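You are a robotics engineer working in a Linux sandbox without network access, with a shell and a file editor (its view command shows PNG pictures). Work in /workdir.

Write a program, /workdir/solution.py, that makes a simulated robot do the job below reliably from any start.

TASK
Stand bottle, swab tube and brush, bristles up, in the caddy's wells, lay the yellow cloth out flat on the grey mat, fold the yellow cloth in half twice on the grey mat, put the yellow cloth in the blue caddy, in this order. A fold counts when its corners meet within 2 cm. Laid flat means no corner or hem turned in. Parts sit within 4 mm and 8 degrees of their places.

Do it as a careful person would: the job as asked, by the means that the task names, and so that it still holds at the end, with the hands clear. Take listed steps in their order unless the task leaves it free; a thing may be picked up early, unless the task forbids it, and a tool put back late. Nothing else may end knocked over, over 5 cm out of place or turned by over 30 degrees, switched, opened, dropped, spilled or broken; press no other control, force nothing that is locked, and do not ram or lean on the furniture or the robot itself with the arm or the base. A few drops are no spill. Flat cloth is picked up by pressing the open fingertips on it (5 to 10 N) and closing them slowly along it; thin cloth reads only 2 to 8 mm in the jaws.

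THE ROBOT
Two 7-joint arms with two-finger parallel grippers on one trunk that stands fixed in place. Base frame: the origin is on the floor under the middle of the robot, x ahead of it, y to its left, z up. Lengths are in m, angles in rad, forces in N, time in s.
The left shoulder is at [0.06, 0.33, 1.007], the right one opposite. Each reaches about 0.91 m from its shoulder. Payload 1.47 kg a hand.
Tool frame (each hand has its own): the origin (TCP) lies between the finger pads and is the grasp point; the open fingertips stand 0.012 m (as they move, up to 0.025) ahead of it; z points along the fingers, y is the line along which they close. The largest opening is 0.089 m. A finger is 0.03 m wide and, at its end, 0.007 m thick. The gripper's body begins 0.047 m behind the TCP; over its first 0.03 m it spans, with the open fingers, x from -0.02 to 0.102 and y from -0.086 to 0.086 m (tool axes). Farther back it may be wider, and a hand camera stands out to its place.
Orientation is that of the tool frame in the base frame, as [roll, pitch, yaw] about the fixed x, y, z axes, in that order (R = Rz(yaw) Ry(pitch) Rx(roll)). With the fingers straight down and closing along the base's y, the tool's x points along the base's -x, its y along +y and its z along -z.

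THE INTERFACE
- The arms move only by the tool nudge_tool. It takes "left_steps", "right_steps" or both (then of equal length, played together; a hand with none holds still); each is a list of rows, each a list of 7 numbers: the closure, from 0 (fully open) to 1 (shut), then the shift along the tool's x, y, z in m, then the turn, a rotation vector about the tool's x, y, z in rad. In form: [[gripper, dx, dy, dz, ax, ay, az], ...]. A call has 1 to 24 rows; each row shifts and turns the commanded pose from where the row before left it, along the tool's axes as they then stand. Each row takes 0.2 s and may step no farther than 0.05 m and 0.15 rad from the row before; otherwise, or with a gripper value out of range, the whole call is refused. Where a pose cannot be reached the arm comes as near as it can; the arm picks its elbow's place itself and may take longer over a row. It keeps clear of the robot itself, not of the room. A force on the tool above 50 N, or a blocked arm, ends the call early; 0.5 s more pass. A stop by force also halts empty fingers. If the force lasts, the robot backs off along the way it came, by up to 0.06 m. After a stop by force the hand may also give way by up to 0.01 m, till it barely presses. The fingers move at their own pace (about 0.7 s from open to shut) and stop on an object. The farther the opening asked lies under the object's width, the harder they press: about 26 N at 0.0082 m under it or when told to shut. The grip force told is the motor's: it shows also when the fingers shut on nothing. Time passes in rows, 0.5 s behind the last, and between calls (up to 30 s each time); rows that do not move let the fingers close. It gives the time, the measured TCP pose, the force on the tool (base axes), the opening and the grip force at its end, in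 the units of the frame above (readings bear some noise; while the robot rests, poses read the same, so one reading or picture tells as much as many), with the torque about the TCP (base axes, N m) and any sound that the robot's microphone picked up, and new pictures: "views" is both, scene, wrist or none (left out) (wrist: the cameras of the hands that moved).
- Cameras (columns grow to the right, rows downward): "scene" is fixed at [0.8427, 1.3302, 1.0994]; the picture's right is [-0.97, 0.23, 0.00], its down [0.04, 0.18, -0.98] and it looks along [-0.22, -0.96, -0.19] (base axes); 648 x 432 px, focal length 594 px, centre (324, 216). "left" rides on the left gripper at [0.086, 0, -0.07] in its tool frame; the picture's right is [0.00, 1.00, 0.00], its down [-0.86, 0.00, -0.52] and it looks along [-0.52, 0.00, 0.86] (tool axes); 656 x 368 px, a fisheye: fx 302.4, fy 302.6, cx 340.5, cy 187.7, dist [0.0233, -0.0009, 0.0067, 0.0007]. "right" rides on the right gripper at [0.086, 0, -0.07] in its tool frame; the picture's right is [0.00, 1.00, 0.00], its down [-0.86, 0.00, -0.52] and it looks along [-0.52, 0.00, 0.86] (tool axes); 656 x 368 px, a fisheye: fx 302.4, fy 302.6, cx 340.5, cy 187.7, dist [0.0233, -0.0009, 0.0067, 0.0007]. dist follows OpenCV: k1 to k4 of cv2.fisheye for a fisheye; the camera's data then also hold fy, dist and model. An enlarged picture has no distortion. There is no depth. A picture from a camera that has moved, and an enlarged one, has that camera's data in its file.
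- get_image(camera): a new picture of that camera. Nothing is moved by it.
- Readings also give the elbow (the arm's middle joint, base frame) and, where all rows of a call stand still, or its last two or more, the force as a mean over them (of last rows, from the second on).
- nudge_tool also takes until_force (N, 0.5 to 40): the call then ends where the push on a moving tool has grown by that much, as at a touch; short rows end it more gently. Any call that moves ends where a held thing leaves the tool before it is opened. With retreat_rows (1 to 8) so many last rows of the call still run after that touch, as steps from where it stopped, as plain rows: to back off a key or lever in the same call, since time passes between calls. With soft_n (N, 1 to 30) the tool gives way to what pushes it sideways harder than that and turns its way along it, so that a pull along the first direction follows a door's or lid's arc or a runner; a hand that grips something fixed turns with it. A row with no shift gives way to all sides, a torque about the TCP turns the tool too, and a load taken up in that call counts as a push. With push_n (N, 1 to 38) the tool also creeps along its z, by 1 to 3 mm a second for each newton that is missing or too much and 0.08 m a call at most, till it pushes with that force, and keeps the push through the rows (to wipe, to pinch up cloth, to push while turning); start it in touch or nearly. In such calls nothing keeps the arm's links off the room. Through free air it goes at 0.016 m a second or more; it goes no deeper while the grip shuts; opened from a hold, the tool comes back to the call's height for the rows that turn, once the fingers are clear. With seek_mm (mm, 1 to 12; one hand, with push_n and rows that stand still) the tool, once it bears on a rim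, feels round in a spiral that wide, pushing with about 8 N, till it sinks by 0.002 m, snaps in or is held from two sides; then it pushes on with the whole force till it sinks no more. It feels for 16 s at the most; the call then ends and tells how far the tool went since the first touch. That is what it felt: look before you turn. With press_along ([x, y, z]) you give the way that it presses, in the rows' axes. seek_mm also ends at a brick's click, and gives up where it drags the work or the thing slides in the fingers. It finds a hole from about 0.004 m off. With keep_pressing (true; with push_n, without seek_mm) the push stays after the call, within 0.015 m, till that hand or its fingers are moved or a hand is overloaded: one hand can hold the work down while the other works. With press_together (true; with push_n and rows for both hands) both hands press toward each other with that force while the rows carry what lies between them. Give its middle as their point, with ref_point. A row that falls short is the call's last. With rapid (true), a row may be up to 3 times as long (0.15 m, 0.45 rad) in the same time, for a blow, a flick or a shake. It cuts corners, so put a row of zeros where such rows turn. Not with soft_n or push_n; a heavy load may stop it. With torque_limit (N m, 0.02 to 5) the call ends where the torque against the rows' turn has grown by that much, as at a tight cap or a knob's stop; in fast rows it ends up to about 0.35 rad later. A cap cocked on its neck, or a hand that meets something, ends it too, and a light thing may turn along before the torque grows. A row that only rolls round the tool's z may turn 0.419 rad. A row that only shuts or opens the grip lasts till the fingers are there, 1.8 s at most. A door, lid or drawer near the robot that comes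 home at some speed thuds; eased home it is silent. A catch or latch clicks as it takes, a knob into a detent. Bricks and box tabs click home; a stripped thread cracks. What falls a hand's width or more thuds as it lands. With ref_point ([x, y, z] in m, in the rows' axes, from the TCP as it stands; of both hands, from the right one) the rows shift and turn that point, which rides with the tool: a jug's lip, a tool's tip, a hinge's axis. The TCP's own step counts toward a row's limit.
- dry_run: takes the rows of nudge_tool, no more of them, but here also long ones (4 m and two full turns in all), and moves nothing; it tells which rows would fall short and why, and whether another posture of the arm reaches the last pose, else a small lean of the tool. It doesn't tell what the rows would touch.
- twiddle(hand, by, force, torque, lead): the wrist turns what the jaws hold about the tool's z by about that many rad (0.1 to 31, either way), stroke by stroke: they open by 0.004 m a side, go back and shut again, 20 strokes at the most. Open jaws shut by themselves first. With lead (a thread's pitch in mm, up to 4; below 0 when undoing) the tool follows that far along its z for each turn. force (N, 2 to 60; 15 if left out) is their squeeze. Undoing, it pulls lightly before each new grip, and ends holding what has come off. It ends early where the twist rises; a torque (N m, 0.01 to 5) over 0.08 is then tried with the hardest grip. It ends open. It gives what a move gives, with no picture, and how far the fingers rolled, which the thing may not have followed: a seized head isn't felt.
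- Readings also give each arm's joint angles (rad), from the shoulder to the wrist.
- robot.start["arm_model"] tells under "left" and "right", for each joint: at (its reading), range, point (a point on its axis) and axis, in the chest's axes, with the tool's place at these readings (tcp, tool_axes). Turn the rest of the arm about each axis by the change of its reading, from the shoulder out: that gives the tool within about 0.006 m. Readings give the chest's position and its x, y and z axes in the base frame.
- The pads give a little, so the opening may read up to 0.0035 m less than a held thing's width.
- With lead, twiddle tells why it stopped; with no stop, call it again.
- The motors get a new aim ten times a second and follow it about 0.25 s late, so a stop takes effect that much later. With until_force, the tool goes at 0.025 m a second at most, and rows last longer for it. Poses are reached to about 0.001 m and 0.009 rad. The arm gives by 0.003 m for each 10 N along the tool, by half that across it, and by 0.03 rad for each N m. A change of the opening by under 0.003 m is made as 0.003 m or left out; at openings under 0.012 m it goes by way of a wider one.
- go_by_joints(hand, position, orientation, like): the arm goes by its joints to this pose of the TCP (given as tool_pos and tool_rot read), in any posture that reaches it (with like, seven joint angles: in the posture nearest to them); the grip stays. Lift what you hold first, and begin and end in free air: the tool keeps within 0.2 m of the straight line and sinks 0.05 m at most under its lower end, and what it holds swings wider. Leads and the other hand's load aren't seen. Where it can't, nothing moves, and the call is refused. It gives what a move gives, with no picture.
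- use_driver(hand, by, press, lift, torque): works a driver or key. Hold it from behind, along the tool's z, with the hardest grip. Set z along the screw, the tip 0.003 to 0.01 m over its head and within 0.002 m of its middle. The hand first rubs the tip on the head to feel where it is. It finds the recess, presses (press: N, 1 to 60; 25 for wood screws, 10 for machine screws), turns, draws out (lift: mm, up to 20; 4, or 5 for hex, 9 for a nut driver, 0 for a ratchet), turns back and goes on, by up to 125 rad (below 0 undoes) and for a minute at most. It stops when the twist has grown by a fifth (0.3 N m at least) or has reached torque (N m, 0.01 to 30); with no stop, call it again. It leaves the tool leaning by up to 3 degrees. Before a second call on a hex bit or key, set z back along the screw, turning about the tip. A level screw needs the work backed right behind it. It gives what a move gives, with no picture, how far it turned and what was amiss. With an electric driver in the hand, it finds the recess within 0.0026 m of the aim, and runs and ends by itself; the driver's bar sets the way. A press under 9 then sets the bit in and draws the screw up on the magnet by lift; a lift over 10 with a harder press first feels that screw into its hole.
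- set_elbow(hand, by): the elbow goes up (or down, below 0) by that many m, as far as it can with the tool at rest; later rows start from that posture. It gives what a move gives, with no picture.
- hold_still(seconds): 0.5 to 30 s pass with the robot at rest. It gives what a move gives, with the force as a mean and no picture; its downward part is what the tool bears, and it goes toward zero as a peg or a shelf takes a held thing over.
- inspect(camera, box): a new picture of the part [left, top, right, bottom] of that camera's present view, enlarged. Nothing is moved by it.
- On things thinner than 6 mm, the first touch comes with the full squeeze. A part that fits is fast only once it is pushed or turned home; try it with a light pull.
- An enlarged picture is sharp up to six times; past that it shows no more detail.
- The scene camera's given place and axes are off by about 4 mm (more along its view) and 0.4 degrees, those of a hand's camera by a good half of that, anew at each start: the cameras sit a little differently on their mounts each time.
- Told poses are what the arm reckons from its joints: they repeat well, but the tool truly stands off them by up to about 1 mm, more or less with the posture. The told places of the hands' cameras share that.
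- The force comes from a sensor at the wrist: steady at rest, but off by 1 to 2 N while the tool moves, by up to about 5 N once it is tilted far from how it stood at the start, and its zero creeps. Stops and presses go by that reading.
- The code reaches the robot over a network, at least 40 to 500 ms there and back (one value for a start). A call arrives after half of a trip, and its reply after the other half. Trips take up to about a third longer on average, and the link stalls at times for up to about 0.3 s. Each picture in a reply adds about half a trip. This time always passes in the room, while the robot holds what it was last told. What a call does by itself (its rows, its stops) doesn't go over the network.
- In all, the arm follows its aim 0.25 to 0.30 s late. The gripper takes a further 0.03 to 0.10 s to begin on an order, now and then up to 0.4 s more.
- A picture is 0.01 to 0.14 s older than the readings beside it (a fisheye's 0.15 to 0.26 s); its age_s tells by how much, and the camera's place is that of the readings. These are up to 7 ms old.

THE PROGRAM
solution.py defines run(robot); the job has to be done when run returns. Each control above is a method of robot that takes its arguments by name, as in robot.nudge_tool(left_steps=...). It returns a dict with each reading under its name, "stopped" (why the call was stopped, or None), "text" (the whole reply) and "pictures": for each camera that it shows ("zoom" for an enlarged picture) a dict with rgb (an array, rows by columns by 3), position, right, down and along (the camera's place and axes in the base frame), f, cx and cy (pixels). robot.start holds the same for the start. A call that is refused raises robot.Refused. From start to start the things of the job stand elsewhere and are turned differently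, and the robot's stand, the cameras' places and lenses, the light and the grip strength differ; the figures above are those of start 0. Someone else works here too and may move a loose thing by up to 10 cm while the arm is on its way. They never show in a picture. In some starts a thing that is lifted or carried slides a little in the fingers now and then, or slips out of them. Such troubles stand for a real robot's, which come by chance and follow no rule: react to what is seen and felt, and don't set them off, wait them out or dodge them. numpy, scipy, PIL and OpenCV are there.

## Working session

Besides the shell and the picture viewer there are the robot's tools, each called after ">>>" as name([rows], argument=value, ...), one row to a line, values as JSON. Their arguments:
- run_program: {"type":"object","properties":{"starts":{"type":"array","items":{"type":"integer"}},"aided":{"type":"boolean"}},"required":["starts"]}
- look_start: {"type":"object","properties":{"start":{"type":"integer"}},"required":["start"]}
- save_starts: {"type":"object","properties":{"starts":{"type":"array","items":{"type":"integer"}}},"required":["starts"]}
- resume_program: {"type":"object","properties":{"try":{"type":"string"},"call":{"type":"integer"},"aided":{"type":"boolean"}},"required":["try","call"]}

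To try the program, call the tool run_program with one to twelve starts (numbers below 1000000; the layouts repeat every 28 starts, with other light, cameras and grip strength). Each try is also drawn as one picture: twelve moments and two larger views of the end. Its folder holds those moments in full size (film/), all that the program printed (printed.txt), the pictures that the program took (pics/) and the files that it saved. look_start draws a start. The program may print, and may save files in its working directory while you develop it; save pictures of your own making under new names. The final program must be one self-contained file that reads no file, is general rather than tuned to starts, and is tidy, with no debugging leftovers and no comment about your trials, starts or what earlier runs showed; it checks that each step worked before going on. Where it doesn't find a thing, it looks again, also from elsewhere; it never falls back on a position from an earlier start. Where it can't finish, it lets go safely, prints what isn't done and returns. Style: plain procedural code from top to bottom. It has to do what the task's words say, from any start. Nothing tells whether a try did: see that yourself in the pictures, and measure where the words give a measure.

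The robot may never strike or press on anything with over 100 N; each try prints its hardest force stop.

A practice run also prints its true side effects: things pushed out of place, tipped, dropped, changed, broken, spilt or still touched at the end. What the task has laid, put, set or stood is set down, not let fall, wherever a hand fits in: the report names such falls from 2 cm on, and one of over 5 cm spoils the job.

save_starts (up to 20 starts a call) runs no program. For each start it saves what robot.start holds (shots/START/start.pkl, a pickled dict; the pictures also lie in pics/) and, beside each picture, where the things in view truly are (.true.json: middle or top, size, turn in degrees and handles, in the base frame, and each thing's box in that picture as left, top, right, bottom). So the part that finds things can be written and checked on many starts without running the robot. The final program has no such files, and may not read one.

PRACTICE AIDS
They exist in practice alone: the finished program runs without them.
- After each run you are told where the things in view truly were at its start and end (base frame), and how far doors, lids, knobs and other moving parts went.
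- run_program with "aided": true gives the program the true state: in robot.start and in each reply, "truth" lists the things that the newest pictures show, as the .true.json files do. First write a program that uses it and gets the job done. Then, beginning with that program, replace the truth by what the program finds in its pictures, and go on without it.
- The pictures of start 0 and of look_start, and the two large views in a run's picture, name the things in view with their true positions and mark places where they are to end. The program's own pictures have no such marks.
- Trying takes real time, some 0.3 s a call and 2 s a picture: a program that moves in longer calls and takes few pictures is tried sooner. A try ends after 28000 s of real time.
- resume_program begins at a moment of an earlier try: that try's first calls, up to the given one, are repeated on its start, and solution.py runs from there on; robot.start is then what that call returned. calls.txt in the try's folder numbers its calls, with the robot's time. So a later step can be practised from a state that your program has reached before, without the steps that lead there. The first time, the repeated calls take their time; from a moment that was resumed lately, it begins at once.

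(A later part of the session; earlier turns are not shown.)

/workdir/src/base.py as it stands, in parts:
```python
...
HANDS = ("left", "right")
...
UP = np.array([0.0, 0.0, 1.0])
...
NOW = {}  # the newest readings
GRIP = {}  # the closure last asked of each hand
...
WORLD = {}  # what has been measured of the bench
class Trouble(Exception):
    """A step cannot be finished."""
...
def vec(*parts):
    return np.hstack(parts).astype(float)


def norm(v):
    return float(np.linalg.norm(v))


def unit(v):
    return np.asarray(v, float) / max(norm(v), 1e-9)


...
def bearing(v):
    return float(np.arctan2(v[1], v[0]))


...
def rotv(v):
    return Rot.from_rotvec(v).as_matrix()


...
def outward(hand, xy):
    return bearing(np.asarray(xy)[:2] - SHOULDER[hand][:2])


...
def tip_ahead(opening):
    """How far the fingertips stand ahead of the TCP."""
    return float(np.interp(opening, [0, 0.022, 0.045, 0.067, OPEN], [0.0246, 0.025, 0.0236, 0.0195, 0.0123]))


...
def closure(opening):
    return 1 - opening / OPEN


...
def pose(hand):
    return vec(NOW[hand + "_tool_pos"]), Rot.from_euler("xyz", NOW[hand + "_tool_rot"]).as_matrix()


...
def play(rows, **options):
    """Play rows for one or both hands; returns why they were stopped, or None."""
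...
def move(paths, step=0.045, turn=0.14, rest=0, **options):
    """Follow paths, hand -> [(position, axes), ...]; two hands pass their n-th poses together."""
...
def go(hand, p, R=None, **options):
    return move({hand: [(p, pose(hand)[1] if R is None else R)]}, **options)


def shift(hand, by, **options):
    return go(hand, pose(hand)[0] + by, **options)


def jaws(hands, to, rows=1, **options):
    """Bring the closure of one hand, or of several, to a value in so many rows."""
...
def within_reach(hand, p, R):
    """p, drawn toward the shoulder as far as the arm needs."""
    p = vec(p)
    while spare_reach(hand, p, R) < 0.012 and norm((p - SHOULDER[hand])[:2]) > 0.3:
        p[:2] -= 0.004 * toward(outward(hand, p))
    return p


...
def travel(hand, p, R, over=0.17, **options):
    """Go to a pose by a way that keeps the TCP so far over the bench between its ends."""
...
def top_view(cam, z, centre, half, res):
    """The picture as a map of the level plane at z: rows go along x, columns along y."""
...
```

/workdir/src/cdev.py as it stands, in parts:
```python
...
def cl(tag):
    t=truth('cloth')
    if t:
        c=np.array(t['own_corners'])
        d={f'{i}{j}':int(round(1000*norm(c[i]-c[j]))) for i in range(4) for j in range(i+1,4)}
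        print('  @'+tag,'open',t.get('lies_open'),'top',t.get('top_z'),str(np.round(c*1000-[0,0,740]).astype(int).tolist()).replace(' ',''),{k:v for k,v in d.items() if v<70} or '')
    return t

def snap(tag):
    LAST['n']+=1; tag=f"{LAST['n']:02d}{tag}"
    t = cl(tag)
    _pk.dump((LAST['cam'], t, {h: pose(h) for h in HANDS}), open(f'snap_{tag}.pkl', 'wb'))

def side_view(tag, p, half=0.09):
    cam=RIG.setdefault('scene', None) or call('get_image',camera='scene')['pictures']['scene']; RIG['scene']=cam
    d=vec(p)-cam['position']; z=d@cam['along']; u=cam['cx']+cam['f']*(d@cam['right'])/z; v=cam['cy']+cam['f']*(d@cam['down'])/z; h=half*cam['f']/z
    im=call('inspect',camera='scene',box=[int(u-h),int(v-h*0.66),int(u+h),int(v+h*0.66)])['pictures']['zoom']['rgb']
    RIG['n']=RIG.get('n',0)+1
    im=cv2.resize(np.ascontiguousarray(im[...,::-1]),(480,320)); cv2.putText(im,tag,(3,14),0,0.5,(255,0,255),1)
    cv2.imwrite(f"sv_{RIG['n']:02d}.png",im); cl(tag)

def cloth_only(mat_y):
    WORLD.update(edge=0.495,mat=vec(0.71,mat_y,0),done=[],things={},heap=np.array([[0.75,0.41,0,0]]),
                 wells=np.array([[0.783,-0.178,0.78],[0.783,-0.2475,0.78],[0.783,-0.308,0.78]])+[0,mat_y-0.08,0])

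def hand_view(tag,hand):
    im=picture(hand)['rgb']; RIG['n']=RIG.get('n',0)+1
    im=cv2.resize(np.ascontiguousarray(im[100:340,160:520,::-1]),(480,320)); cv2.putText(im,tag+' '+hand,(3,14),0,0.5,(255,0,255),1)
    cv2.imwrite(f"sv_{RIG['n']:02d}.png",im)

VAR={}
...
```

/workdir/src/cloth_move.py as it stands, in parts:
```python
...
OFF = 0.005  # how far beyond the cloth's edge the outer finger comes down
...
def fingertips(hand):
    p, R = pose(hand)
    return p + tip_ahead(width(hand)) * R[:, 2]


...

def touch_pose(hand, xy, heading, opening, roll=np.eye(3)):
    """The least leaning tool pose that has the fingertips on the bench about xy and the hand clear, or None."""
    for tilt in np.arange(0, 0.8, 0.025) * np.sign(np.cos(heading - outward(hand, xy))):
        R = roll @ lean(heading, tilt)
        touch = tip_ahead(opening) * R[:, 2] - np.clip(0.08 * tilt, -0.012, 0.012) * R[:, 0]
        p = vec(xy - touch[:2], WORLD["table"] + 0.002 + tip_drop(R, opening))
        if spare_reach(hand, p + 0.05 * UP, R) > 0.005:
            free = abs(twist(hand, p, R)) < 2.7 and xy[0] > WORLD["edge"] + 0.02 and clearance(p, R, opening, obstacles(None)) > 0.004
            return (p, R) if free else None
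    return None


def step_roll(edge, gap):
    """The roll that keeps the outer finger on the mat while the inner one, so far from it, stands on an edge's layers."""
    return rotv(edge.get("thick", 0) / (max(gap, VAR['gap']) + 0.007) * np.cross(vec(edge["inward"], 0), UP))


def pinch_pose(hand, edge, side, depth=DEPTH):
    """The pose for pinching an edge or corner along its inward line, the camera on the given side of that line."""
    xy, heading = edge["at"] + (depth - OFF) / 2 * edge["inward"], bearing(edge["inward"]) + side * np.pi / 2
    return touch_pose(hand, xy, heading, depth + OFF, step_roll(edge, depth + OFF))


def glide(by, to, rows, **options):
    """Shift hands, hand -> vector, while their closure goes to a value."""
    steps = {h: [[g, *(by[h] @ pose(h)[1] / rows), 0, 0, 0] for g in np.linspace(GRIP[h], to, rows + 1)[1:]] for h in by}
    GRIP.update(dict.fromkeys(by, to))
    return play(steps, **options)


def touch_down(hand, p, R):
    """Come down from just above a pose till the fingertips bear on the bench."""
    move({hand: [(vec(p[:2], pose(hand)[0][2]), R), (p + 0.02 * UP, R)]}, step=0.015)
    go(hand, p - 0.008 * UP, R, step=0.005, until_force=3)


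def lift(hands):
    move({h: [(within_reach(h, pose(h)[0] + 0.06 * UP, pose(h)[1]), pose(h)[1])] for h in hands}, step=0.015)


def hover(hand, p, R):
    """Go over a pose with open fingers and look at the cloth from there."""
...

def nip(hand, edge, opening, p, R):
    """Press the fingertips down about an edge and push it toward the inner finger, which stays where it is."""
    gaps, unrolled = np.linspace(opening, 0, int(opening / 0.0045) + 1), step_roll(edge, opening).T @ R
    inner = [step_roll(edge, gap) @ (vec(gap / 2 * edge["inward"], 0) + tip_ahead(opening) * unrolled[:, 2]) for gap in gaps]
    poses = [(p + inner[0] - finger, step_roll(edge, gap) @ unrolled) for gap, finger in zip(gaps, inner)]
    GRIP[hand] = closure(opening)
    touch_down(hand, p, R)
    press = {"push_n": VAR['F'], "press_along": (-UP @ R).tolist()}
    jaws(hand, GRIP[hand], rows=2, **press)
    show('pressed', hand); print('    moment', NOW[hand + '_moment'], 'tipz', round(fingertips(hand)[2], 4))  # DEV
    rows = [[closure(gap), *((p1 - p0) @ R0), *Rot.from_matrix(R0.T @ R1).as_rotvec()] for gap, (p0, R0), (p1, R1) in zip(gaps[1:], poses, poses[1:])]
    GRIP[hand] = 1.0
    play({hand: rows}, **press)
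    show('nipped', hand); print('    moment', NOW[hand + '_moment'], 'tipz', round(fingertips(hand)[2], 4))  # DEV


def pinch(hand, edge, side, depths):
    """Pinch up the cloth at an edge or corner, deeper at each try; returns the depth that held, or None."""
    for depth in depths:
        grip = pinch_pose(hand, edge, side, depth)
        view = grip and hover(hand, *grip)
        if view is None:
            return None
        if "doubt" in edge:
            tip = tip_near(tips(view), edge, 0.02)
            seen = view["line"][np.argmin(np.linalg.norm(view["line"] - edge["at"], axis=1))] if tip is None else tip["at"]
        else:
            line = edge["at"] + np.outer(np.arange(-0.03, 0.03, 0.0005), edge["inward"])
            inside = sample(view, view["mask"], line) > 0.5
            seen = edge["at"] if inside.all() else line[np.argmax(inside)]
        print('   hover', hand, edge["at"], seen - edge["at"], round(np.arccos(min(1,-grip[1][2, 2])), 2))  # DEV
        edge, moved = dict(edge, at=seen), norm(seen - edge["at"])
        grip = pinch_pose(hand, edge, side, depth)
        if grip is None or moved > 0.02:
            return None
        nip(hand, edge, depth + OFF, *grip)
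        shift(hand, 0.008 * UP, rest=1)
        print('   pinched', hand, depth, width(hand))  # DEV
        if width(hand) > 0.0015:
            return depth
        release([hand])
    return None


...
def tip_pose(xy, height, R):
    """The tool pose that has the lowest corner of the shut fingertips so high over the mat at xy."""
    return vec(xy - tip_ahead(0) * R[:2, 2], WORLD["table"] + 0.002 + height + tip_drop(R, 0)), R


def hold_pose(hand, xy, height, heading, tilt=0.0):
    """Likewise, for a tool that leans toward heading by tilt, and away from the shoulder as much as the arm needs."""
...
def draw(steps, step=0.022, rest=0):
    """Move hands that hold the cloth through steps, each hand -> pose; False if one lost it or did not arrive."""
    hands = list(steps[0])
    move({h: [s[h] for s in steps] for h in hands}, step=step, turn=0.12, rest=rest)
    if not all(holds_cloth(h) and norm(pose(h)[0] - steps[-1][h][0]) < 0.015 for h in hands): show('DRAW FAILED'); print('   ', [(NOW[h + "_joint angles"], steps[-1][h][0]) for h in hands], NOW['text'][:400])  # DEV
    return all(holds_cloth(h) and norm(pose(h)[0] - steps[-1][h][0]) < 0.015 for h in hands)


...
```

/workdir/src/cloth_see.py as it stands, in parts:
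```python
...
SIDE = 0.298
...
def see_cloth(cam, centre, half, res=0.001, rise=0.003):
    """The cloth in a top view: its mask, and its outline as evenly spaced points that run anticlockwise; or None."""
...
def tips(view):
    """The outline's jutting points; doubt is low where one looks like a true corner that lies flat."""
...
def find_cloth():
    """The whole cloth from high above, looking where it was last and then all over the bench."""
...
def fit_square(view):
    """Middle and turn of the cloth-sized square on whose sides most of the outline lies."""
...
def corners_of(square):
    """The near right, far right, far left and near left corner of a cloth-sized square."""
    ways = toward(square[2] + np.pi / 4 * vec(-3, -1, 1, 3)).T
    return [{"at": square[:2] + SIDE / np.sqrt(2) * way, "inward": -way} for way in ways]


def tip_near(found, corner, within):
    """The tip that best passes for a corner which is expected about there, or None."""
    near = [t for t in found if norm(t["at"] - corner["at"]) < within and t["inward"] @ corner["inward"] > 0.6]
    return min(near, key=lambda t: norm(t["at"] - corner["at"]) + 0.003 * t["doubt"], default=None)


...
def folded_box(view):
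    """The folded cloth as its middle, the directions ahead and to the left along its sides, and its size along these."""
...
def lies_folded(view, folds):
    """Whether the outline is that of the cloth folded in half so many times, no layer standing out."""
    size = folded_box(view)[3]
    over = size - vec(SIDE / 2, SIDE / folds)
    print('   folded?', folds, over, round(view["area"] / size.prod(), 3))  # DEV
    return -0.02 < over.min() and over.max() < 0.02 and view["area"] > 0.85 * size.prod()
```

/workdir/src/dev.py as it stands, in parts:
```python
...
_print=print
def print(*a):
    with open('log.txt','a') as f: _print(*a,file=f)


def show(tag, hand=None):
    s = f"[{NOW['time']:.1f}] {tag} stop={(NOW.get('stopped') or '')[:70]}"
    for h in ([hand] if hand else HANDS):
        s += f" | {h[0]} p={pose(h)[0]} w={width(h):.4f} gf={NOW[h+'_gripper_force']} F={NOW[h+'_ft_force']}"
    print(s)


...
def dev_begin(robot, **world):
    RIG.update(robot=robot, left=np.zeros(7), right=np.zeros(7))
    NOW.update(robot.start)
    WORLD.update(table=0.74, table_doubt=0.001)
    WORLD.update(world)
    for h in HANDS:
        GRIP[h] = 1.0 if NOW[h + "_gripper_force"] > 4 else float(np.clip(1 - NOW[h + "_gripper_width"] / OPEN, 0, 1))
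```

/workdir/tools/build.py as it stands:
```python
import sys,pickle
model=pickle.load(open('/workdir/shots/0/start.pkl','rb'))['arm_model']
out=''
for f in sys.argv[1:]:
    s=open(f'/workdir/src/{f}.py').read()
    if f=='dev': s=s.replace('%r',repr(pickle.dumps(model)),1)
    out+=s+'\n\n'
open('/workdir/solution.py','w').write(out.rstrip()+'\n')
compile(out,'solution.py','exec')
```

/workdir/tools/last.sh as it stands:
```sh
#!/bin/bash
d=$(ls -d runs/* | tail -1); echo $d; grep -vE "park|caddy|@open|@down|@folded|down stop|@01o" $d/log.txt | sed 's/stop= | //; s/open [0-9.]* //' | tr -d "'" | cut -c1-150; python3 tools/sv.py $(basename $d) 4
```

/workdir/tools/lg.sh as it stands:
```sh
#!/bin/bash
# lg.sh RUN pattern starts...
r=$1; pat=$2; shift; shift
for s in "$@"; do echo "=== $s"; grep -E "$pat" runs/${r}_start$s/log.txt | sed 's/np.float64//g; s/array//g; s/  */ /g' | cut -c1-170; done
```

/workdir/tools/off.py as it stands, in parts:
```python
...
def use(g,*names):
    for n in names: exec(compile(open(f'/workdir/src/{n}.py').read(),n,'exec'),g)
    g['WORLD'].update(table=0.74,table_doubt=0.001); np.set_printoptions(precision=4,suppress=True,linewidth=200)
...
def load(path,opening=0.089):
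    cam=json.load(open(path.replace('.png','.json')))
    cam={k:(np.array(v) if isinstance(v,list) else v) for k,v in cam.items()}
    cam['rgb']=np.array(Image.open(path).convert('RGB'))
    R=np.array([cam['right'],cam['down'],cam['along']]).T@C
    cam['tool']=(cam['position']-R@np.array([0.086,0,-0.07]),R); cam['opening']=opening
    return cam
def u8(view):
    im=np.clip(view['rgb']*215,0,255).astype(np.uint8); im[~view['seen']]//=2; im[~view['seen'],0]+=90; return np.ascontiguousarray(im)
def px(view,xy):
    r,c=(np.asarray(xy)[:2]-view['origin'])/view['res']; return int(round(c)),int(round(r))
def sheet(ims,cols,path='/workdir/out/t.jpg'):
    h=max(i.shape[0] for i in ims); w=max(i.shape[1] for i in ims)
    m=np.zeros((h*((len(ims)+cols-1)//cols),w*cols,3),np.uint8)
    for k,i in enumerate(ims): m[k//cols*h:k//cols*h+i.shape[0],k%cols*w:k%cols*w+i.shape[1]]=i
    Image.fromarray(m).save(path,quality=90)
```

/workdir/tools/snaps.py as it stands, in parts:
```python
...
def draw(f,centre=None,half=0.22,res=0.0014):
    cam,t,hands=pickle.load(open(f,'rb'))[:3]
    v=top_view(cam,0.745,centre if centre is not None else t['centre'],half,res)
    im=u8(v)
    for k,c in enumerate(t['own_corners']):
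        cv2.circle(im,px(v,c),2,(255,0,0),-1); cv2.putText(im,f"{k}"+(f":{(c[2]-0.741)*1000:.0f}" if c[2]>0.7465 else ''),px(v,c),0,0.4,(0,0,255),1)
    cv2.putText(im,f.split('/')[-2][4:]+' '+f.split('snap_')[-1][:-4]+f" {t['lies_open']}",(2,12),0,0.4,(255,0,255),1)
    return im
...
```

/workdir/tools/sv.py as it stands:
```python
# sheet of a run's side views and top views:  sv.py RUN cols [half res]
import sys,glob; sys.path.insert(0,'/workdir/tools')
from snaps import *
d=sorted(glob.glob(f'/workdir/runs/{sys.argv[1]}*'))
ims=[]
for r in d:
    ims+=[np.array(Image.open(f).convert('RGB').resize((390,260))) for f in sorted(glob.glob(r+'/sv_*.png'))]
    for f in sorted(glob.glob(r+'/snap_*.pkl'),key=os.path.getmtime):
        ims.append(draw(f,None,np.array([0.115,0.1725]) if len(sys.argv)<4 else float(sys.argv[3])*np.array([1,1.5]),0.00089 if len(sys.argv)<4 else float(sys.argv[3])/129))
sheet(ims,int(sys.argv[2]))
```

```bash
cd /workdir && python3 - <<'EOF'
import re
s=open('src/cloth_move.py').read()
s=s.replace('''def touch_pose(hand, xy, heading, opening, roll=np.eye(3)):
    """The least leaning tool pose that has the fingertips on the bench about xy and the hand clear, or None."""
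    for tilt in np.arange(0, 0.8, 0.025) * np.sign(np.cos(heading - outward(hand, xy))):''','''def touch_pose(hand, xy, heading, opening, roll=np.eye(3), least=0.0):
    """The least leaning tool pose that has the fingertips on the bench about xy and the hand clear, or None."""
    for tilt in np.arange(least, 0.8, 0.025) * np.sign(np.cos(heading - outward(hand, xy))):''')
s=s.replace('''    return touch_pose(hand, xy, heading, depth + OFF, step_roll(edge, depth + OFF))''','''    return touch_pose(hand, xy, heading, depth + OFF, step_roll(edge, depth + OFF), edge.get("tilt", 0.0))''')
a=s.index('def nip('); b=s.index('def pinch(')
s=s[:a]+'''def nip(grips, edge, opening):
    """Press the fingertips down about an edge, hand -> pose, and push it toward the inner fingers, which stay where they are."""
    gaps, rows = np.linspace(opening, 0, int(opening / 0.0045) + 1), {}
    for hand, (p, R) in grips.items():
        unrolled = step_roll(edge, opening).T @ R
        inner = [step_roll(edge, gap) @ (vec(gap / 2 * edge["inward"], 0) + tip_ahead(opening) * unrolled[:, 2]) for gap in gaps]
        poses = [(p + inner[0] - finger, step_roll(edge, gap) @ unrolled) for gap, finger in zip(gaps, inner)]
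        rows[hand] = [[closure(gap), *((p1 - p0) @ R0), *Rot.from_matrix(R0.T @ R1).as_rotvec()] for gap, (p0, R0), (p1, R1) in zip(gaps[1:], poses, poses[1:])]
        GRIP[hand] = closure(opening)
        touch_down(hand, p, R)
    press = {"push_n": VAR['F'], "press_along": unit(sum(-UP @ R for _, R in grips.values())).tolist()}
    jaws(list(grips), closure(opening), rows=2, **press)
    for hand in grips: show('pressed', hand); print('    moment', NOW[hand + '_moment'], 'tipz', round(fingertips(hand)[2], 4))  # DEV
    GRIP.update(dict.fromkeys(grips, 1.0))
    play(rows, **press)
    for hand in grips: show('nipped', hand); print('    moment', NOW[hand + '_moment'], 'tipz', round(fingertips(hand)[2], 4))  # DEV


'''+s[b:]
s=s.replace("nip(hand, edge, depth + OFF, *grip)","nip({hand: grip}, edge, depth + OFF)")
open('src/cloth_move.py','w').write(s)
EOF
cat > src/c16.py <<'EOF'
def state():
    view = find_cloth(); snap('o'); square = fit_square(view)
    return view, square, [tip_near(view["tips"], corner, 0.07) for corner in corners_of(square)]

def fold_across2(view):
    middle, ahead, left, size = folded_box(view)
    end, depth = middle - (size[1] / 2 - 0.002) * left, VAR['depth']
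    edges = {"left": {"at": end + (size[0] / 2 - VAR['dfar']) * ahead, "inward": left, "thick": VAR['t2']},
             "right": {"at": end - (size[0] / 2 - VAR['dnear']) * ahead, "inward": left, "thick": VAR['t2'], "tilt": VAR['tilt']}}
    grips = {h: pinch_pose(h, edges[h], -1, depth) for h in HANDS}
    hover("left", *grips["left"])
    GRIP["right"] = 0.0
    p, R = grips["right"]
    travel("right", p + vec(-0.04 * ahead, 0.05), R); show('near')
    go("right", p + 0.05 * UP, R); show('over')
    side_view('over', vec(end, 0.85), 0.25)
    nip(grips, edges["left"], depth + OFF)
    move({h: [(pose(h)[0] + 0.008 * UP, pose(h)[1])] for h in HANDS}, rest=1); show('pinched')
    hand_view('pinched', 'right')
    start, run, steps = {h: fingertips(h)[:2] for h in HANDS}, SIDE - 2 * depth - VAR['short'], []
    for t in np.linspace(0.2, np.pi, 12):
        step = {}
        for h in HANDS:
            roll = rotv(-VAR['roll'][h] * np.clip(t / 1.5 - 0.7, 0, 1) * vec(ahead, 0))
            xy, height = start[h] + run / 2 * (1 - np.cos(t) * (1 - 0.08 * np.sin(t))) * left, 0.013 + (VAR['high'] - 0.013) * t / np.pi + 0.095 * np.sin(t)
            step[h] = tip_pose(xy, height, roll @ hold_pose(h, xy, height, bearing(ahead), edges[h].get("tilt", 0))[1])
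        steps.append(step)
    if not draw(steps, 0.02, rest=1):
        return False
    hand_view('down', 'left'); hand_view('down', 'right'); side_view('down', vec(middle + 0.1 * left, 0.8), 0.2)
    glide({h: 0.025 * pose(h)[1][:, 1] * np.sign(pose(h)[1][1, 1]) for h in HANDS}, closure(0.05), 4)
    hand_view('open', 'left'); hand_view('open', 'right'); cl('open')
    move({h: [(within_reach(h, pose(h)[0] + vec(0.04 * left, 0.02), pose(h)[1]), pose(h)[1])] for h in HANDS}, step=0.012)
    lift(HANDS)
    hand_view('folded', 'left'); cl('folded')
    shift("right", vec(-0.03 * ahead - 0.1 * left, 0.03))
    WORLD["cloth"] = middle + SIDE / 4 * left
    return True

def run(robot):
    dev_begin(robot); t0=_tm.time()
    cloth_only(0.08); WORLD.update(heap=np.zeros((0,4)), cloth=vec(0.66,0.08))
    VAR.update(t2=0.0021,gap=0.016,F=7,depth=0.033,short=0.019,roll={'left':0.8,'right':0.2},high=0.03,dfar=0.024,dnear=0.02,tilt=0.75)
    try:
        view,square,corners=state()
        if not lies_folded(view,1) or not fold_across2(view): raise Trouble('fold 2')
        view,square,corners=state(); lies_folded(view,2)
    except Trouble as e:
        _print('TROUBLE',e)
    print('real',_tm.time()-t0)
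EOF
python3 tools/build.py base bench items cloth_see cloth_move dev cdev c16
```

```text
(no output)
```

>>> resume_program(try="044_start19", call=112, aided=true)

```text
start 19: the program ran to its end; ended at 272 s after 23 calls; force stops 0; side effects: kit cloth is still touched; picture: runs/056_start19/film.png
truly, at the start (base frame, m): flux cleaner bottle middle [0.567, 0.319, 0.79], turned -39.0 degrees; swab tube middle [0.614, 0.52, 0.784], turned -151.0 degrees; flux brush middle [0.562, 0.501, 0.747], turned 175.0 degrees; yellow cloth middle [0.752, 0.379, 0.758], its own corners [[0.773, 0.412, 0.741], [0.834, 0.347, 0.742], [0.796, 0.315, 0.759], [0.623, 0.445, 0.741]], 31% lying open; grey mat top [0.71, 0.08, 0.742], turned -90.0 degrees; blue caddy top [0.647, -0.24, 0.744], turned -90.0 degrees; blue caddy middle [0.675, -0.24, 0.76], turned -90.0 degrees
truly, at the end (base frame, m): flux cleaner bottle middle [0.567, 0.319, 0.79], turned -39.0 degrees; swab tube middle [0.614, 0.52, 0.784], turned -151.0 degrees; flux brush middle [0.562, 0.501, 0.747], turned 175.0 degrees; yellow cloth middle [0.671, 0.154, 0.751], its own corners [[0.731, 0.23, 0.75], [0.728, 0.181, 0.773], [0.724, 0.185, 0.778], [0.729, 0.229, 0.748]], 26% lying open; grey mat top [0.71, 0.08, 0.742], turned -90.0 degrees; blue caddy top [0.647, -0.24, 0.744], turned -90.0 degrees; blue caddy middle [0.675, -0.24, 0.76], turned -90.0 degrees
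TROUBLE fold 2
```

```bash
cd /workdir; bash tools/last.sh
```

```text
runs/056_start19
   folded? 1 [0.003 0.006] 0.976
travel fell short right [ 0.553  -0.0748  0.9166] [ 0.5574 -0.0522  0.8198] [0.377, 0.098, 0.103, 2.272, -1.307, 0.305, 1.679]
[252.6] near l p=[ 0.716  -0.0529  0.8195] w=0.0888 gf=0.1 F=[-0.5, -0.1, -0.2] | r p=[ 0.5532 -0.0733  0.9129] w=0.0884 gf=0.0 F=[0.7, 0.2, 0.3]
[253.5] over l p=[ 0.716  -0.0529  0.8195] w=0.0888 gf=0.1 F=[-0.5, -0.2, -0.4] | r p=[ 0.5531 -0.0734  0.9128] w=0.0884 gf=0.1 F=[0.8, 0.2, 0.6]
  @over top 0.751 [[731,232,11],[730,-65,7],[728,-67,7],[729,230,8]] {03: 4, 12: 3}
[261.5] pressed l p=[ 0.7185 -0.0527  0.7699] w=0.0376 gf=0.7 F=[0.6, -0.4, 5.6]
    moment [0.04, -0.07, 0.05] tipz 0.7467
[261.5] pressed r p=[ 0.563  -0.0698  0.9061] w=0.0384 gf=0.1 F=[1.2, 0.0, 0.5]
    moment [0.03, 0.21, 0.0] tipz 0.8883
[263.8] nipped l p=[ 0.719  -0.0352  0.7702] w=0.0044 gf=5.9 F=[0.2, -3.2, 7.0]
    moment [0.04, -0.04, 0.01] tipz 0.7464
[263.8] nipped r p=[ 0.5653 -0.054   0.9044] w=0.0000 gf=22.3 F=[-1.5, -6.0, 5.2]
    moment [0.7, -0.23, -0.08] tipz 0.8866
[264.9] pinched l p=[ 0.7182 -0.0335  0.7733] w=0.0040 gf=4.9 F=[-0.6, -0.5, -0.3] | r p=[ 0.5642 -0.0534  0.9094] w=0.0000 gf=22.3 F=[-2.4, -4.9, 1.1
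[272.3] DRAW FAILED l p=[0.7245 0.1983 0.7888] w=0.0040 gf=4.8 F=[-0.2, -0.2, 0.0] | r p=[0.562  0.1661 0.7959] w=0.0000 gf=22.4 F=[1.6, 0.1, 0.4]
    [([-0.504, 1.171, 0.801, 1.237, 0.089, 0.974, -0.145], array([0.7242, 0.1994, 0.7891])), ([0.798, 0.89, 0.211, 1.393, -1.208, 0.918, 1.632], array
left_tool_pos: [0.7245, 0.1983, 0.7888]
left_tool_rot: [2.34, 0.002, -0.007]
left_ft_force: [-0.2, -0.2, 0.0]
left_moment: [0.01, -0.03, 0.03]
left_gripper_width: 0.004
left_gripper_force: 4.8
left_joint angles: [-0.504, 1.171, 0.801, 1.237, 0.089, 0.974, -0.145]
left_elbow: [0.3269, 0.4339, 1.0881]
right_tool_pos: [0.562, 0.1661, 0.7959]
right_tool_rot: [2.859, -0.722, 0.196]
right_ft
real 86.65588402748108
```

View /workdir/out/t.jpg

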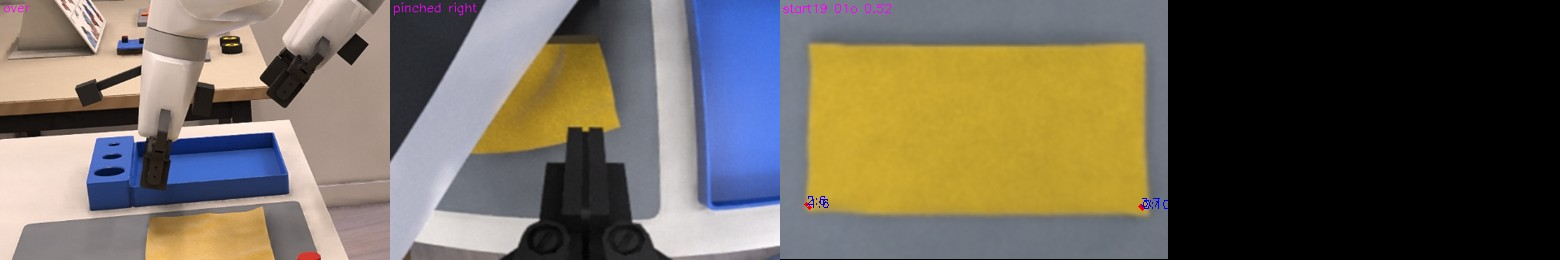

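```bash
cd /workdir && python3 - <<'EOF'
s=open('src/cloth_move.py').read()
s=s.replace("np.arange(least, 0.8, 0.025)","np.arange(least, least + 0.8, 0.025)")
open('src/cloth_move.py','w').write(s)
s=open('src/c16.py').read()
s=s.replace('''vec(-0.04 * ahead, 0.05), R); show('near')
    go("right", p + 0.05 * UP, R); show('over')''','''vec(-0.09 * ahead, 0.04), R, over=0.12); show('near')
    go("right", p + 0.04 * UP, R, rest=1); show('over')
    if norm(pose("right")[0] - p) > 0.045: return False''')
s=s.replace("dfar=0.024,dnear=0.02,tilt=0.75","dfar=0.034,dnear=0.018,tilt=1.0").replace("'right':0.2","'right':0.4")
s=s.replace('shift("right", vec(-0.03 * ahead - 0.1 * left, 0.03))','shift("right", vec(-0.08 * ahead - 0.1 * left, 0.0))')
open('src/c16.py','w').write(s)
EOF
python3 tools/build.py base bench items cloth_see cloth_move dev cdev c16
```

```text
(no output)
```

>>> resume_program(try="044_start19", call=112, aided=true)

```text
start 19: the program ran to its end; ended at 283 s after 32 calls; force stops 0; side effects: none; picture: runs/057_start19/film.png
truly, at the start (base frame, m): flux cleaner bottle middle [0.567, 0.319, 0.79], turned -39.0 degrees; swab tube middle [0.614, 0.52, 0.784], turned -151.0 degrees; flux brush middle [0.562, 0.501, 0.747], turned 175.0 degrees; yellow cloth middle [0.752, 0.379, 0.758], its own corners [[0.773, 0.412, 0.741], [0.834, 0.347, 0.742], [0.796, 0.315, 0.759], [0.623, 0.445, 0.741]], 31% lying open; grey mat top [0.71, 0.08, 0.742], turned -90.0 degrees; blue caddy top [0.647, -0.24, 0.744], turned -90.0 degrees; blue caddy middle [0.675, -0.24, 0.76], turned -90.0 degrees
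truly, at the end (base frame, m): flux cleaner bottle middle [0.568, 0.326, 0.79], turned -49.0 degrees; swab tube middle [0.614, 0.52, 0.784], turned -151.0 degrees; flux brush middle [0.562, 0.501, 0.747], turned 175.0 degrees; yellow cloth middle [0.66, 0.165, 0.747], its own corners [[0.729, 0.236, 0.747], [0.725, 0.236, 0.763], [0.725, 0.23, 0.765], [0.729, 0.231, 0.745]], 26% lying open; grey mat top [0.71, 0.08, 0.742], turned -90.0 degrees; blue caddy top [0.647, -0.24, 0.744], turned -90.0 degrees
```

```bash
cd /workdir; bash tools/last.sh
```

```text
runs/057_start19
   folded? 1 [0.003 0.006] 0.976
[249.5] near l p=[ 0.7067 -0.0525  0.8184] w=0.0888 gf=0.2 F=[-0.6, -0.1, -0.4] | r p=[ 0.4991 -0.0512  0.8077] w=0.0884 gf=0.2 F=[1.7, 0.4, 0.7]
[251.0] over l p=[ 0.7067 -0.0525  0.8183] w=0.0888 gf=0.0 F=[-0.6, -0.3, -0.3] | r p=[ 0.5891 -0.0524  0.8074] w=0.0884 gf=0.0 F=[1.5, 0.0, 0.8]
  @over top 0.751 [[731,232,11],[730,-65,7],[728,-67,7],[729,230,8]] {03: 4, 12: 3}
[258.9] pressed l p=[ 0.7084 -0.0527  0.7694] w=0.0380 gf=0.7 F=[0.2, -0.3, 5.6]
    moment [-0.05, -0.05, 0.01] tipz 0.746
[258.9] pressed r p=[ 0.5896 -0.0521  0.7686] w=0.0388 gf=0.9 F=[-1.5, -1.3, 6.9]
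    moment [-0.08, 0.3, -0.02] tipz 0.7556
[261.1] nipped l p=[ 0.7058 -0.0399  0.7698] w=0.0060 gf=6.6 F=[-0.2, -4.7, 7.0]
    moment [-0.1, -0.01, 0.03] tipz 0.7459
[261.1] nipped r p=[ 0.5919 -0.0355  0.7687] w=0.0064 gf=6.5 F=[0.8, -3.8, 7.2]
    moment [-0.06, 0.18, -0.04] tipz 0.7554
[262.2] pinched l p=[ 0.7053 -0.0345  0.7697] w=0.0060 gf=5.9 F=[-0.8, -0.8, 0.4] | r p=[ 0.5906 -0.0332  0.7736] w=0.0064 gf=5.4 F=[1.7, -0.1, 0.2]
  @02o top 0.765 [[729,236,7],[725,236,23],[725,230,25],[729,231,5]] {01: 16, 02: 19, 03: 5, 12: 6, 13: 19, 23: 20}
   folded? 2 [ 0.0083 -0.0014] 0.95
real 139.124196767807
```

View /workdir/out/t.jpg

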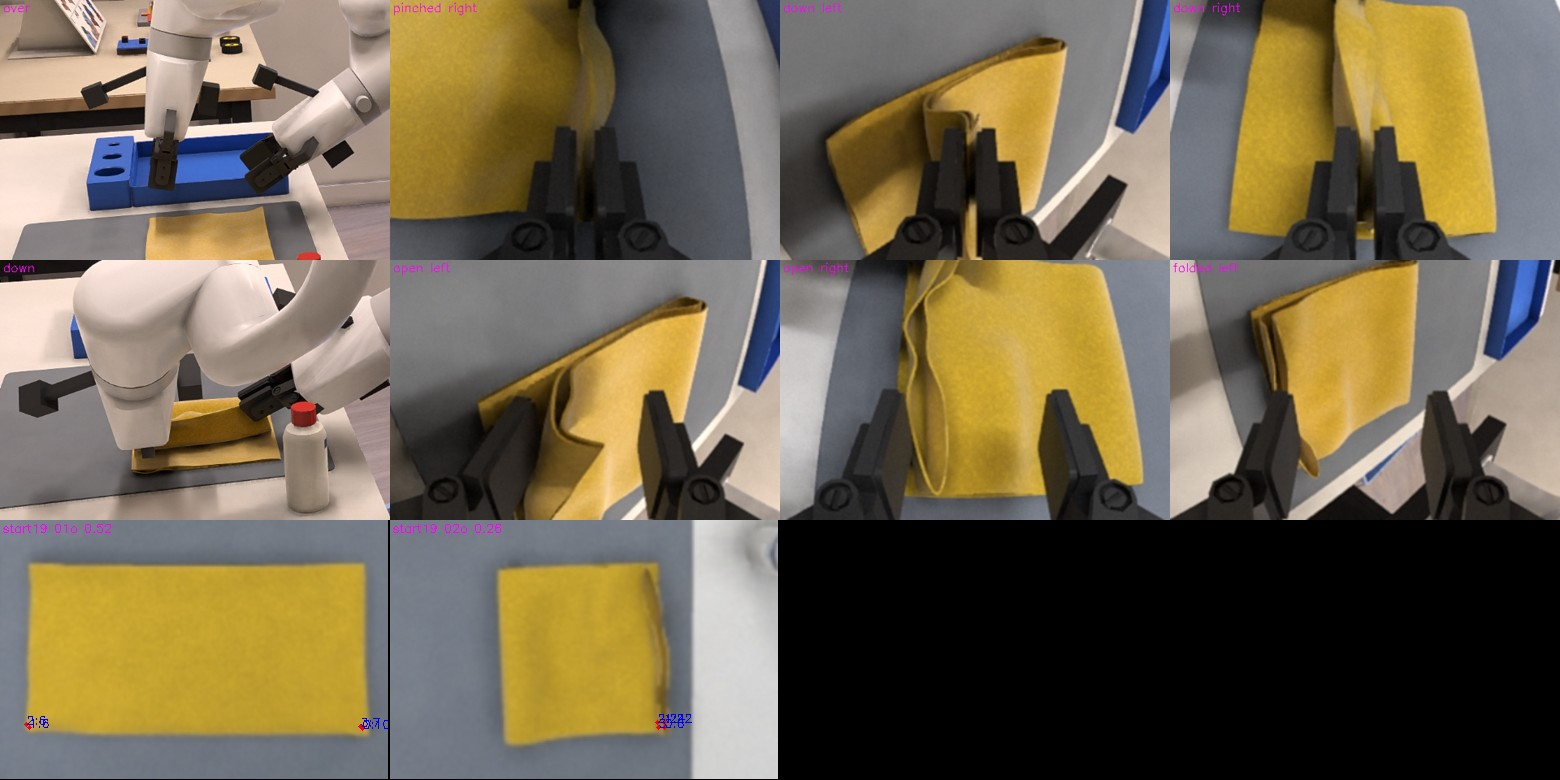

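```bash
cd /workdir && cat tools/tipdata.py; cat tools/off.py; ls runs/048_start*/snap_*k.pkl | wc -l; bash tools/lg.sh 048 "first|kite|pair|span|@..o|FAILED" 4 32 60 9 37 65 14 42 5 26 27 11 | sed 's/\[\[.*//' | tr '\n' ';' | sed 's/===/\n===/g' | cut -c1-900
```

```text
import sys,pickle,glob; sys.path.insert(0,'/workdir/tools')
from off import *
use(globals(),'base','bench','cloth_see')
WORLD.update(table=0.74,edge=0.495)
rows=[]
for f in sorted(glob.glob('/workdir/runs/04[2-9]*/snap_*[ko].pkl')):
    cam,t,hands=pickle.load(open(f,'rb'))[:3]
    if t is None or (t['lies_open']>0.9): continue
    c=np.array(t['own_corners'])
    if sum(norm(c[i]-c[j])<0.03 for i in range(4) for j in range(i))>=2: continue
    v=see_cloth(cam,np.array(t['centre'][:2]),0.3)
    if v is None: continue
    held=hands['left'][0][:2]
    line=v['line']; n=len(line); sh=np.log(v['rgb'][...,0]+0.03)
    for tp in tips(v):
        if tp['doubt']>6.5: continue
        d=np.linalg.norm(c[:,:2]-tp['at'],axis=1)
        feats=[]
        for side in (-1,1):
            idx=(tp['index']+side*np.arange(6,30))%n
            tan=line[(idx+2)%n]-line[(idx-2)%n]; tan/=np.linalg.norm(tan,axis=1)[:,None]; nin=tan[:,::-1]*[-1,1]
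            prof=np.array([sample(v,sh,line[idx]+o*nin).mean() for o in (-0.012,-0.004,0.0035,0.012,0.02)])
            feats+=[prof[1]-prof[0],prof[2]-prof[3],prof[3]-prof[4]]
        rows.append((f.split('/')[-2][:3]+'_'+f.split('/')[-2][9:]+' '+f[-7:-4],d.min(),tp['doubt'],tp['parts'],norm(tp['at']-held) if f[-5]=='k' else 0,np.array(feats)))
rows.sort(key=lambda r:r[2])
np.set_printoptions(precision=2,suppress=True,linewidth=200)
for r in rows: print(f"{r[0]:12s} {'TRUE ' if r[1]<0.012 else 'near ' if r[1]<0.03 else 'FALSE'} {r[2]:.1f} {np.round(r[3],1)} {r[4]:.3f} {r[5]}") if r[4]>0.19 and r[4]<0.3 or r[1]>0.03 else None
print(sum(r[1]<0.012 for r in rows),len(rows))
# offline access to the program's functions and to saved pictures
import json,glob,numpy as np,cv2,os
from PIL import Image
from scipy.spatial.transform import Rotation as Rot
def use(g,*names):
    for n in names: exec(compile(open(f'/workdir/src/{n}.py').read(),n,'exec'),g)
    g['WORLD'].update(table=0.74,table_doubt=0.001); np.set_printoptions(precision=4,suppress=True,linewidth=200)
C=np.array([[0,1,0],[-0.8567,0,-0.5158],[-0.5158,0,0.8567]])
def load(path,opening=0.089):
    cam=json.load(open(path.replace('.png','.json')))
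    cam={k:(np.array(v) if isinstance(v,list) else v) for k,v in cam.items()}
    cam['rgb']=np.array(Image.open(path).convert('RGB'))
    R=np.array([cam['right'],cam['down'],cam['along']]).T@C
    cam['tool']=(cam['position']-R@np.array([0.086,0,-0.07]),R); cam['opening']=opening
    return cam
def u8(view):
    im=np.clip(view['rgb']*215,0,255).astype(np.uint8); im[~view['seen']]//=2; im[~view['seen'],0]+=90; return np.ascontiguousarray(im)
def px(view,xy):
    r,c=(np.asarray(xy)[:2]-view['origin'])/view['res']; return int(round(c)),int(round(r))
def sheet(ims,cols,path='/workdir/out/t.jpg'):
    h=max(i.shape[0] for i in ims); w=max(i.shape[1] for i in ims)
    m=np.zeros((h*((len(ims)+cols-1)//cols),w*cols,3),np.uint8)
    for k,i in enumerate(ims): m[k//cols*h:k//cols*h+i.shape[0],k%cols*w:k%cols*w+i.shape[1]]=i
    Image.fromarray(m).save(path,quality=90)
67

=== 4; @01o open 0.32 top 0.789 ; first [0.629 0.4176] 3.7; kite 0 []; kite -1.4 []; kite 1.4 []; @05o open 0.42 top 0.774 ; first [0.7677 0.3031] 4.5; kite 0 []; kite -1.4 []; kite 1.4 []; @09o open 0.48 top 0.772 ; first [0.5874 0.1622] 1.1; kite 0 []; kite -1.4 []; kite 1.4 []; @13o open 0.36 top 0.773 ; first [ 0.557 -0.0228] 6.4; kite 0 []; kite -1.4 []; kite 1.4 [];
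=== 32; @01o open 0.32 top 0.789 ; first [0.6291 0.4149] 4.2; kite 0 []; kite -1.4 []; kite 1.4 []; @05o open 0.51 top 0.771 ; first [0.6064 0.0755] 4.2; kite 0 []; kite -1.4 []; kite 1.4 [(([0.6563, 0.0307]), 0.272, 1.6)]; span 0.259 pull 0.05; @09o open 0.43 top 0.78 ; first [0.6486 0.0663] 5.3; kite 0 []; kite -1.4 []; kite 1.4 [];
=== 60; @01o open 0.32 top 0.789 ; first [0.6326 0.4135] 4.1; kite 0 []; kite -1.4 []; kite 1.4 []; @05o open 0.43 top 0.784 ; first [0.6116 0.0699] 4.1; kite 0 []; kite -1.4 []; kite 1.4 []; @09o open 0.43 top 0.778 ; first [0.6412 0.0441] 7.8; kite 0 []; kite -1.4 [(([0.5843, 0.0944]), 0.248, 1.9)]; span 0.248 pull 1.60;
=== 9; @01o open 0.32 top 0.79 ; first [0.6116 0.4744] 3.4; kite 0 [(([0.5561, 0.1638]), 0.25, 0.7)]; span 0.242 pull 1.45; @03o open 0.97 top 0.754 ; @04o open 1.0 top 0.751 ; @05o open 0.51 top 0.76 ; @08o open 0.26 top 0.762 ; @09o open 0.26 top 0.764 ;
=== 37; @01o open 0.32 top 0.79 ; first [0.6123 0.4734] 3.1; kite 0 [(([0.536 , 0.1803]), 0.256, 0.9)];[58.1] DRAW FAILED stop=stopped in row 13 (right hand): the held thing left the tool; the comm | l p=[0.7043 0.2903 0.9625] w=0.0024 gf=22.2 F=[0.1, 0.1, 0.0] | r p=[0.61; @03o open 0.41 top 0.786 ; first [0.7152 0.0107] 0.6; kite 0 []; kite -1.4 [(([0.7946, 0.0806]), 0.266, 2.4)]; span 0.254 pull 0.35; @06o open 0.82 top 0.769 ; first [0.5648 0.195 ] 1.0; kite 0 []; kite -1.4 []; kite 1.4 []; @10o open 0.46 top 0.765 ; first [0.5769 0.1757] 5.4; kite 0 [(([0.5461, 0.168 ]), 0.255, 0.8)]; span 0.255 pull 0.25;[323.2] DRAW FAILED stop=stopped in row 8 (right hand): the held thing left the tool; the comma | l p=[0.7113 0.2535 0.8894] w=0.0027 gf=9.1 F=[0.2, 0.5, 0.0] | r p=[ 0.7;
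=== 65; @01o open 0.32 top 0.79 ; first [0.6102 0.4745] 3.3; kite 0 [(([0.5635, 0.1616]), 0.247, 1.2)]; span 0.244 pull 1.40; @03o open 0.99 top 0.763 ; @04o open 1.0 top 0.75 ; @05o open 0.5 top 0.766 ; @08o open 0.27 top 0.791 ; @09o open 0.26 top 0.77 ;
=== 14; @01o open 0.33 top 0.794 ; first [0.6564 0.4335] 3.2; kite 0 [(([0.5718, 0.1027]), 0.249, 0.8)]; span 0.250 pull 2.65; @03o open 0.98 top 0.757 ; @04o open 1.0 top 0.75 ; @05o open 0.52 top 0.756 ; @08o open 0.24 top 0.781 ; @09o open 0.27 top 0.766 ;
=== 42; @01o open 0.33 top 0.794 ; first [0.6578 0.4361] 3.3; kite 0 [(([0.5593, 0.113 ]), 0.25, 0.7)]; span 0.251 pull 2.60; @03o open 0.99 top 0.756 ; @04o open 1.0 top 0.752 ; @05o open 0.51 top 0.756 ; @08o open 0.26 top 0.787 ; @09o open 0.27 top 0.771 ;
=== 5; @01o open 0.29 top 0.787 ; first [0.6301 0.4256] 2.5; kite 0 []; kite 1.4 []; kite -1.4 []; kite 0.7 []; @06o open 0.59 top 0.77 ; first [0.7888 0.3091] 3.3; kite 0 []; kite 1.4 []; kite -1.4 []; kite 0.7 [(([0.6009, 0.1013]), 0.232, 1.7)]; span 0.227 pull 2.30; @11o open 0.83 top 0.766 ; pair [0.5374 0.1861] [ 0.5611 -0.0532] 5.8 1.9 False; span 0.229 pull 2.80;
=== 26; @01o open 0.36 top 0.792 ; first [0.5857 0.4585] 2.4; kite 0 [(([0.592 , 0.1245]), 0.22, 1.0)]; span 0.227 pull 2.60; @03o open 0.93 top 0.77 ; pair [0.8366 0.2354] [ 0.8337 -0.0459] 1.6 5.2 True;[129.0] DRAW FAILED stop=stopped in row 3 (left hand): the held thing left the tool; the comman | l p=[0.6677 0.1889 1.118 ] w=0.0005 gf=0.0 F=[0.2, -0.3, -0.4] | r p=[ 0; @04o open 0.23 top 0.787 ; first [0.6416 0.138 ] 6.7; kite 0 []; kite 1.4 []; kite -1.4 []; kite 0.7 []; @09o open 0.38 top 0.779 ; first [0.7485 0.3154] 6.6; kite 0 []; kite 1.4 []; kite -1.4 []; kite 0.7 [];
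=== 27; @01o open 0.26 top 0.796 ; first [0.6331 0.4819] 2.2; kite 0 [(([0.5714, 0.1756]), 0.232, 0.6)]; span 0.220 pull 1.40; @03o open 0.98 top 0.766 ; @04o open 0.99 top 0.751 ; @05o open 0.51 top 0.758 ; @08o open 0.27 top 0.759 ; @09o open 0.26 top 0.765 ;
=== 11; @01o open 0.29 top 0.794 ; first [0.7589 0.2894] 5.0; kite 0 []; kite 1.4 []; kite -1.4 []; kite 0.7 []; @06o open 0.33 top 0.778 ; first [0.6828 0.2971] 1.1; kite 0 [(([0.6203, 0.0517]), 0.265, 1.5)]; span 0.250 pull 2.50; @08o open 0.44 top 0.77 ; first [ 0.5447 -0.0435] 5.5; kite 0 []; kite 1.4 []; kite -1.4 []; kite 0.7 [];
```

```bash
cd /workdir && cat > tools/kites.py <<'EOF'
# kites.py cols files : top views with tips (doubt, distance from the left hand) and true corners
import sys,pickle; sys.path.insert(0,'/workdir/tools')
from off import *
use(globals(),'base','bench','cloth_see')
WORLD.update(table=0.74,edge=0.495)
def draw(f):
    cam,t,hands=pickle.load(open(f,'rb'))[:3]
    cen=np.array(t['centre'][:2])
    v=top_view(cam,0.743,cen,0.23,0.0015); im=u8(v)
    w=see_cloth(cam,cen,0.3); held=hands['left'][0][:2]
    for k,c in enumerate(t['own_corners']):
        cv2.circle(im,px(v,c),2,(255,0,0),-1); cv2.putText(im,f"{k}"+(f":{(c[2]-0.741)*1000:.0f}" if c[2]>0.7465 else ''),px(v,c),0,0.4,(255,0,0),1)
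    for tp in (tips(w) if w else []):
        p=px(v,tp['at']); cv2.line(im,p,px(v,tp['at']+0.02*tp['inward']),(0,0,255),1)
        cv2.putText(im,f"{tp['doubt']:.1f}"+(f"/{norm(tp['at']-held)*100:.0f}" if f[-5]=='k' else ''),(p[0]-20,p[1]+14),0,0.38,(0,0,160),1)
    cv2.putText(im,f.split('/')[-2].replace('start','')+' '+f.split('snap_')[-1][:-4]+f" {t['lies_open']}",(2,12),0,0.4,(255,0,255),1)
    return im
sheet([draw(f) for f in sys.argv[2:]],int(sys.argv[1]))
EOF
R=runs/048_start; python3 tools/kites.py 6 ${R}4/snap_01o.pkl ${R}4/snap_02k.pkl ${R}4/snap_05o.pkl ${R}4/snap_06k.pkl ${R}4/snap_09o.pkl ${R}4/snap_10k.pkl ${R}32/snap_02k.pkl ${R}32/snap_05o.pkl ${R}32/snap_06k.pkl ${R}32/snap_08k.pkl ${R}32/snap_09o.pkl ${R}60/snap_06k.pkl ${R}37/snap_03o.pkl ${R}37/snap_04k.pkl ${R}37/snap_05k.pkl ${R}37/snap_06o.pkl ${R}37/snap_07k.pkl ${R}5/snap_02k.pkl ${R}5/snap_06o.pkl ${R}5/snap_07k.pkl ${R}11/snap_01o.pkl ${R}11/snap_02k.pkl ${R}11/snap_07k.pkl ${R}11/snap_08o.pkl
```

```text
(no output)
```

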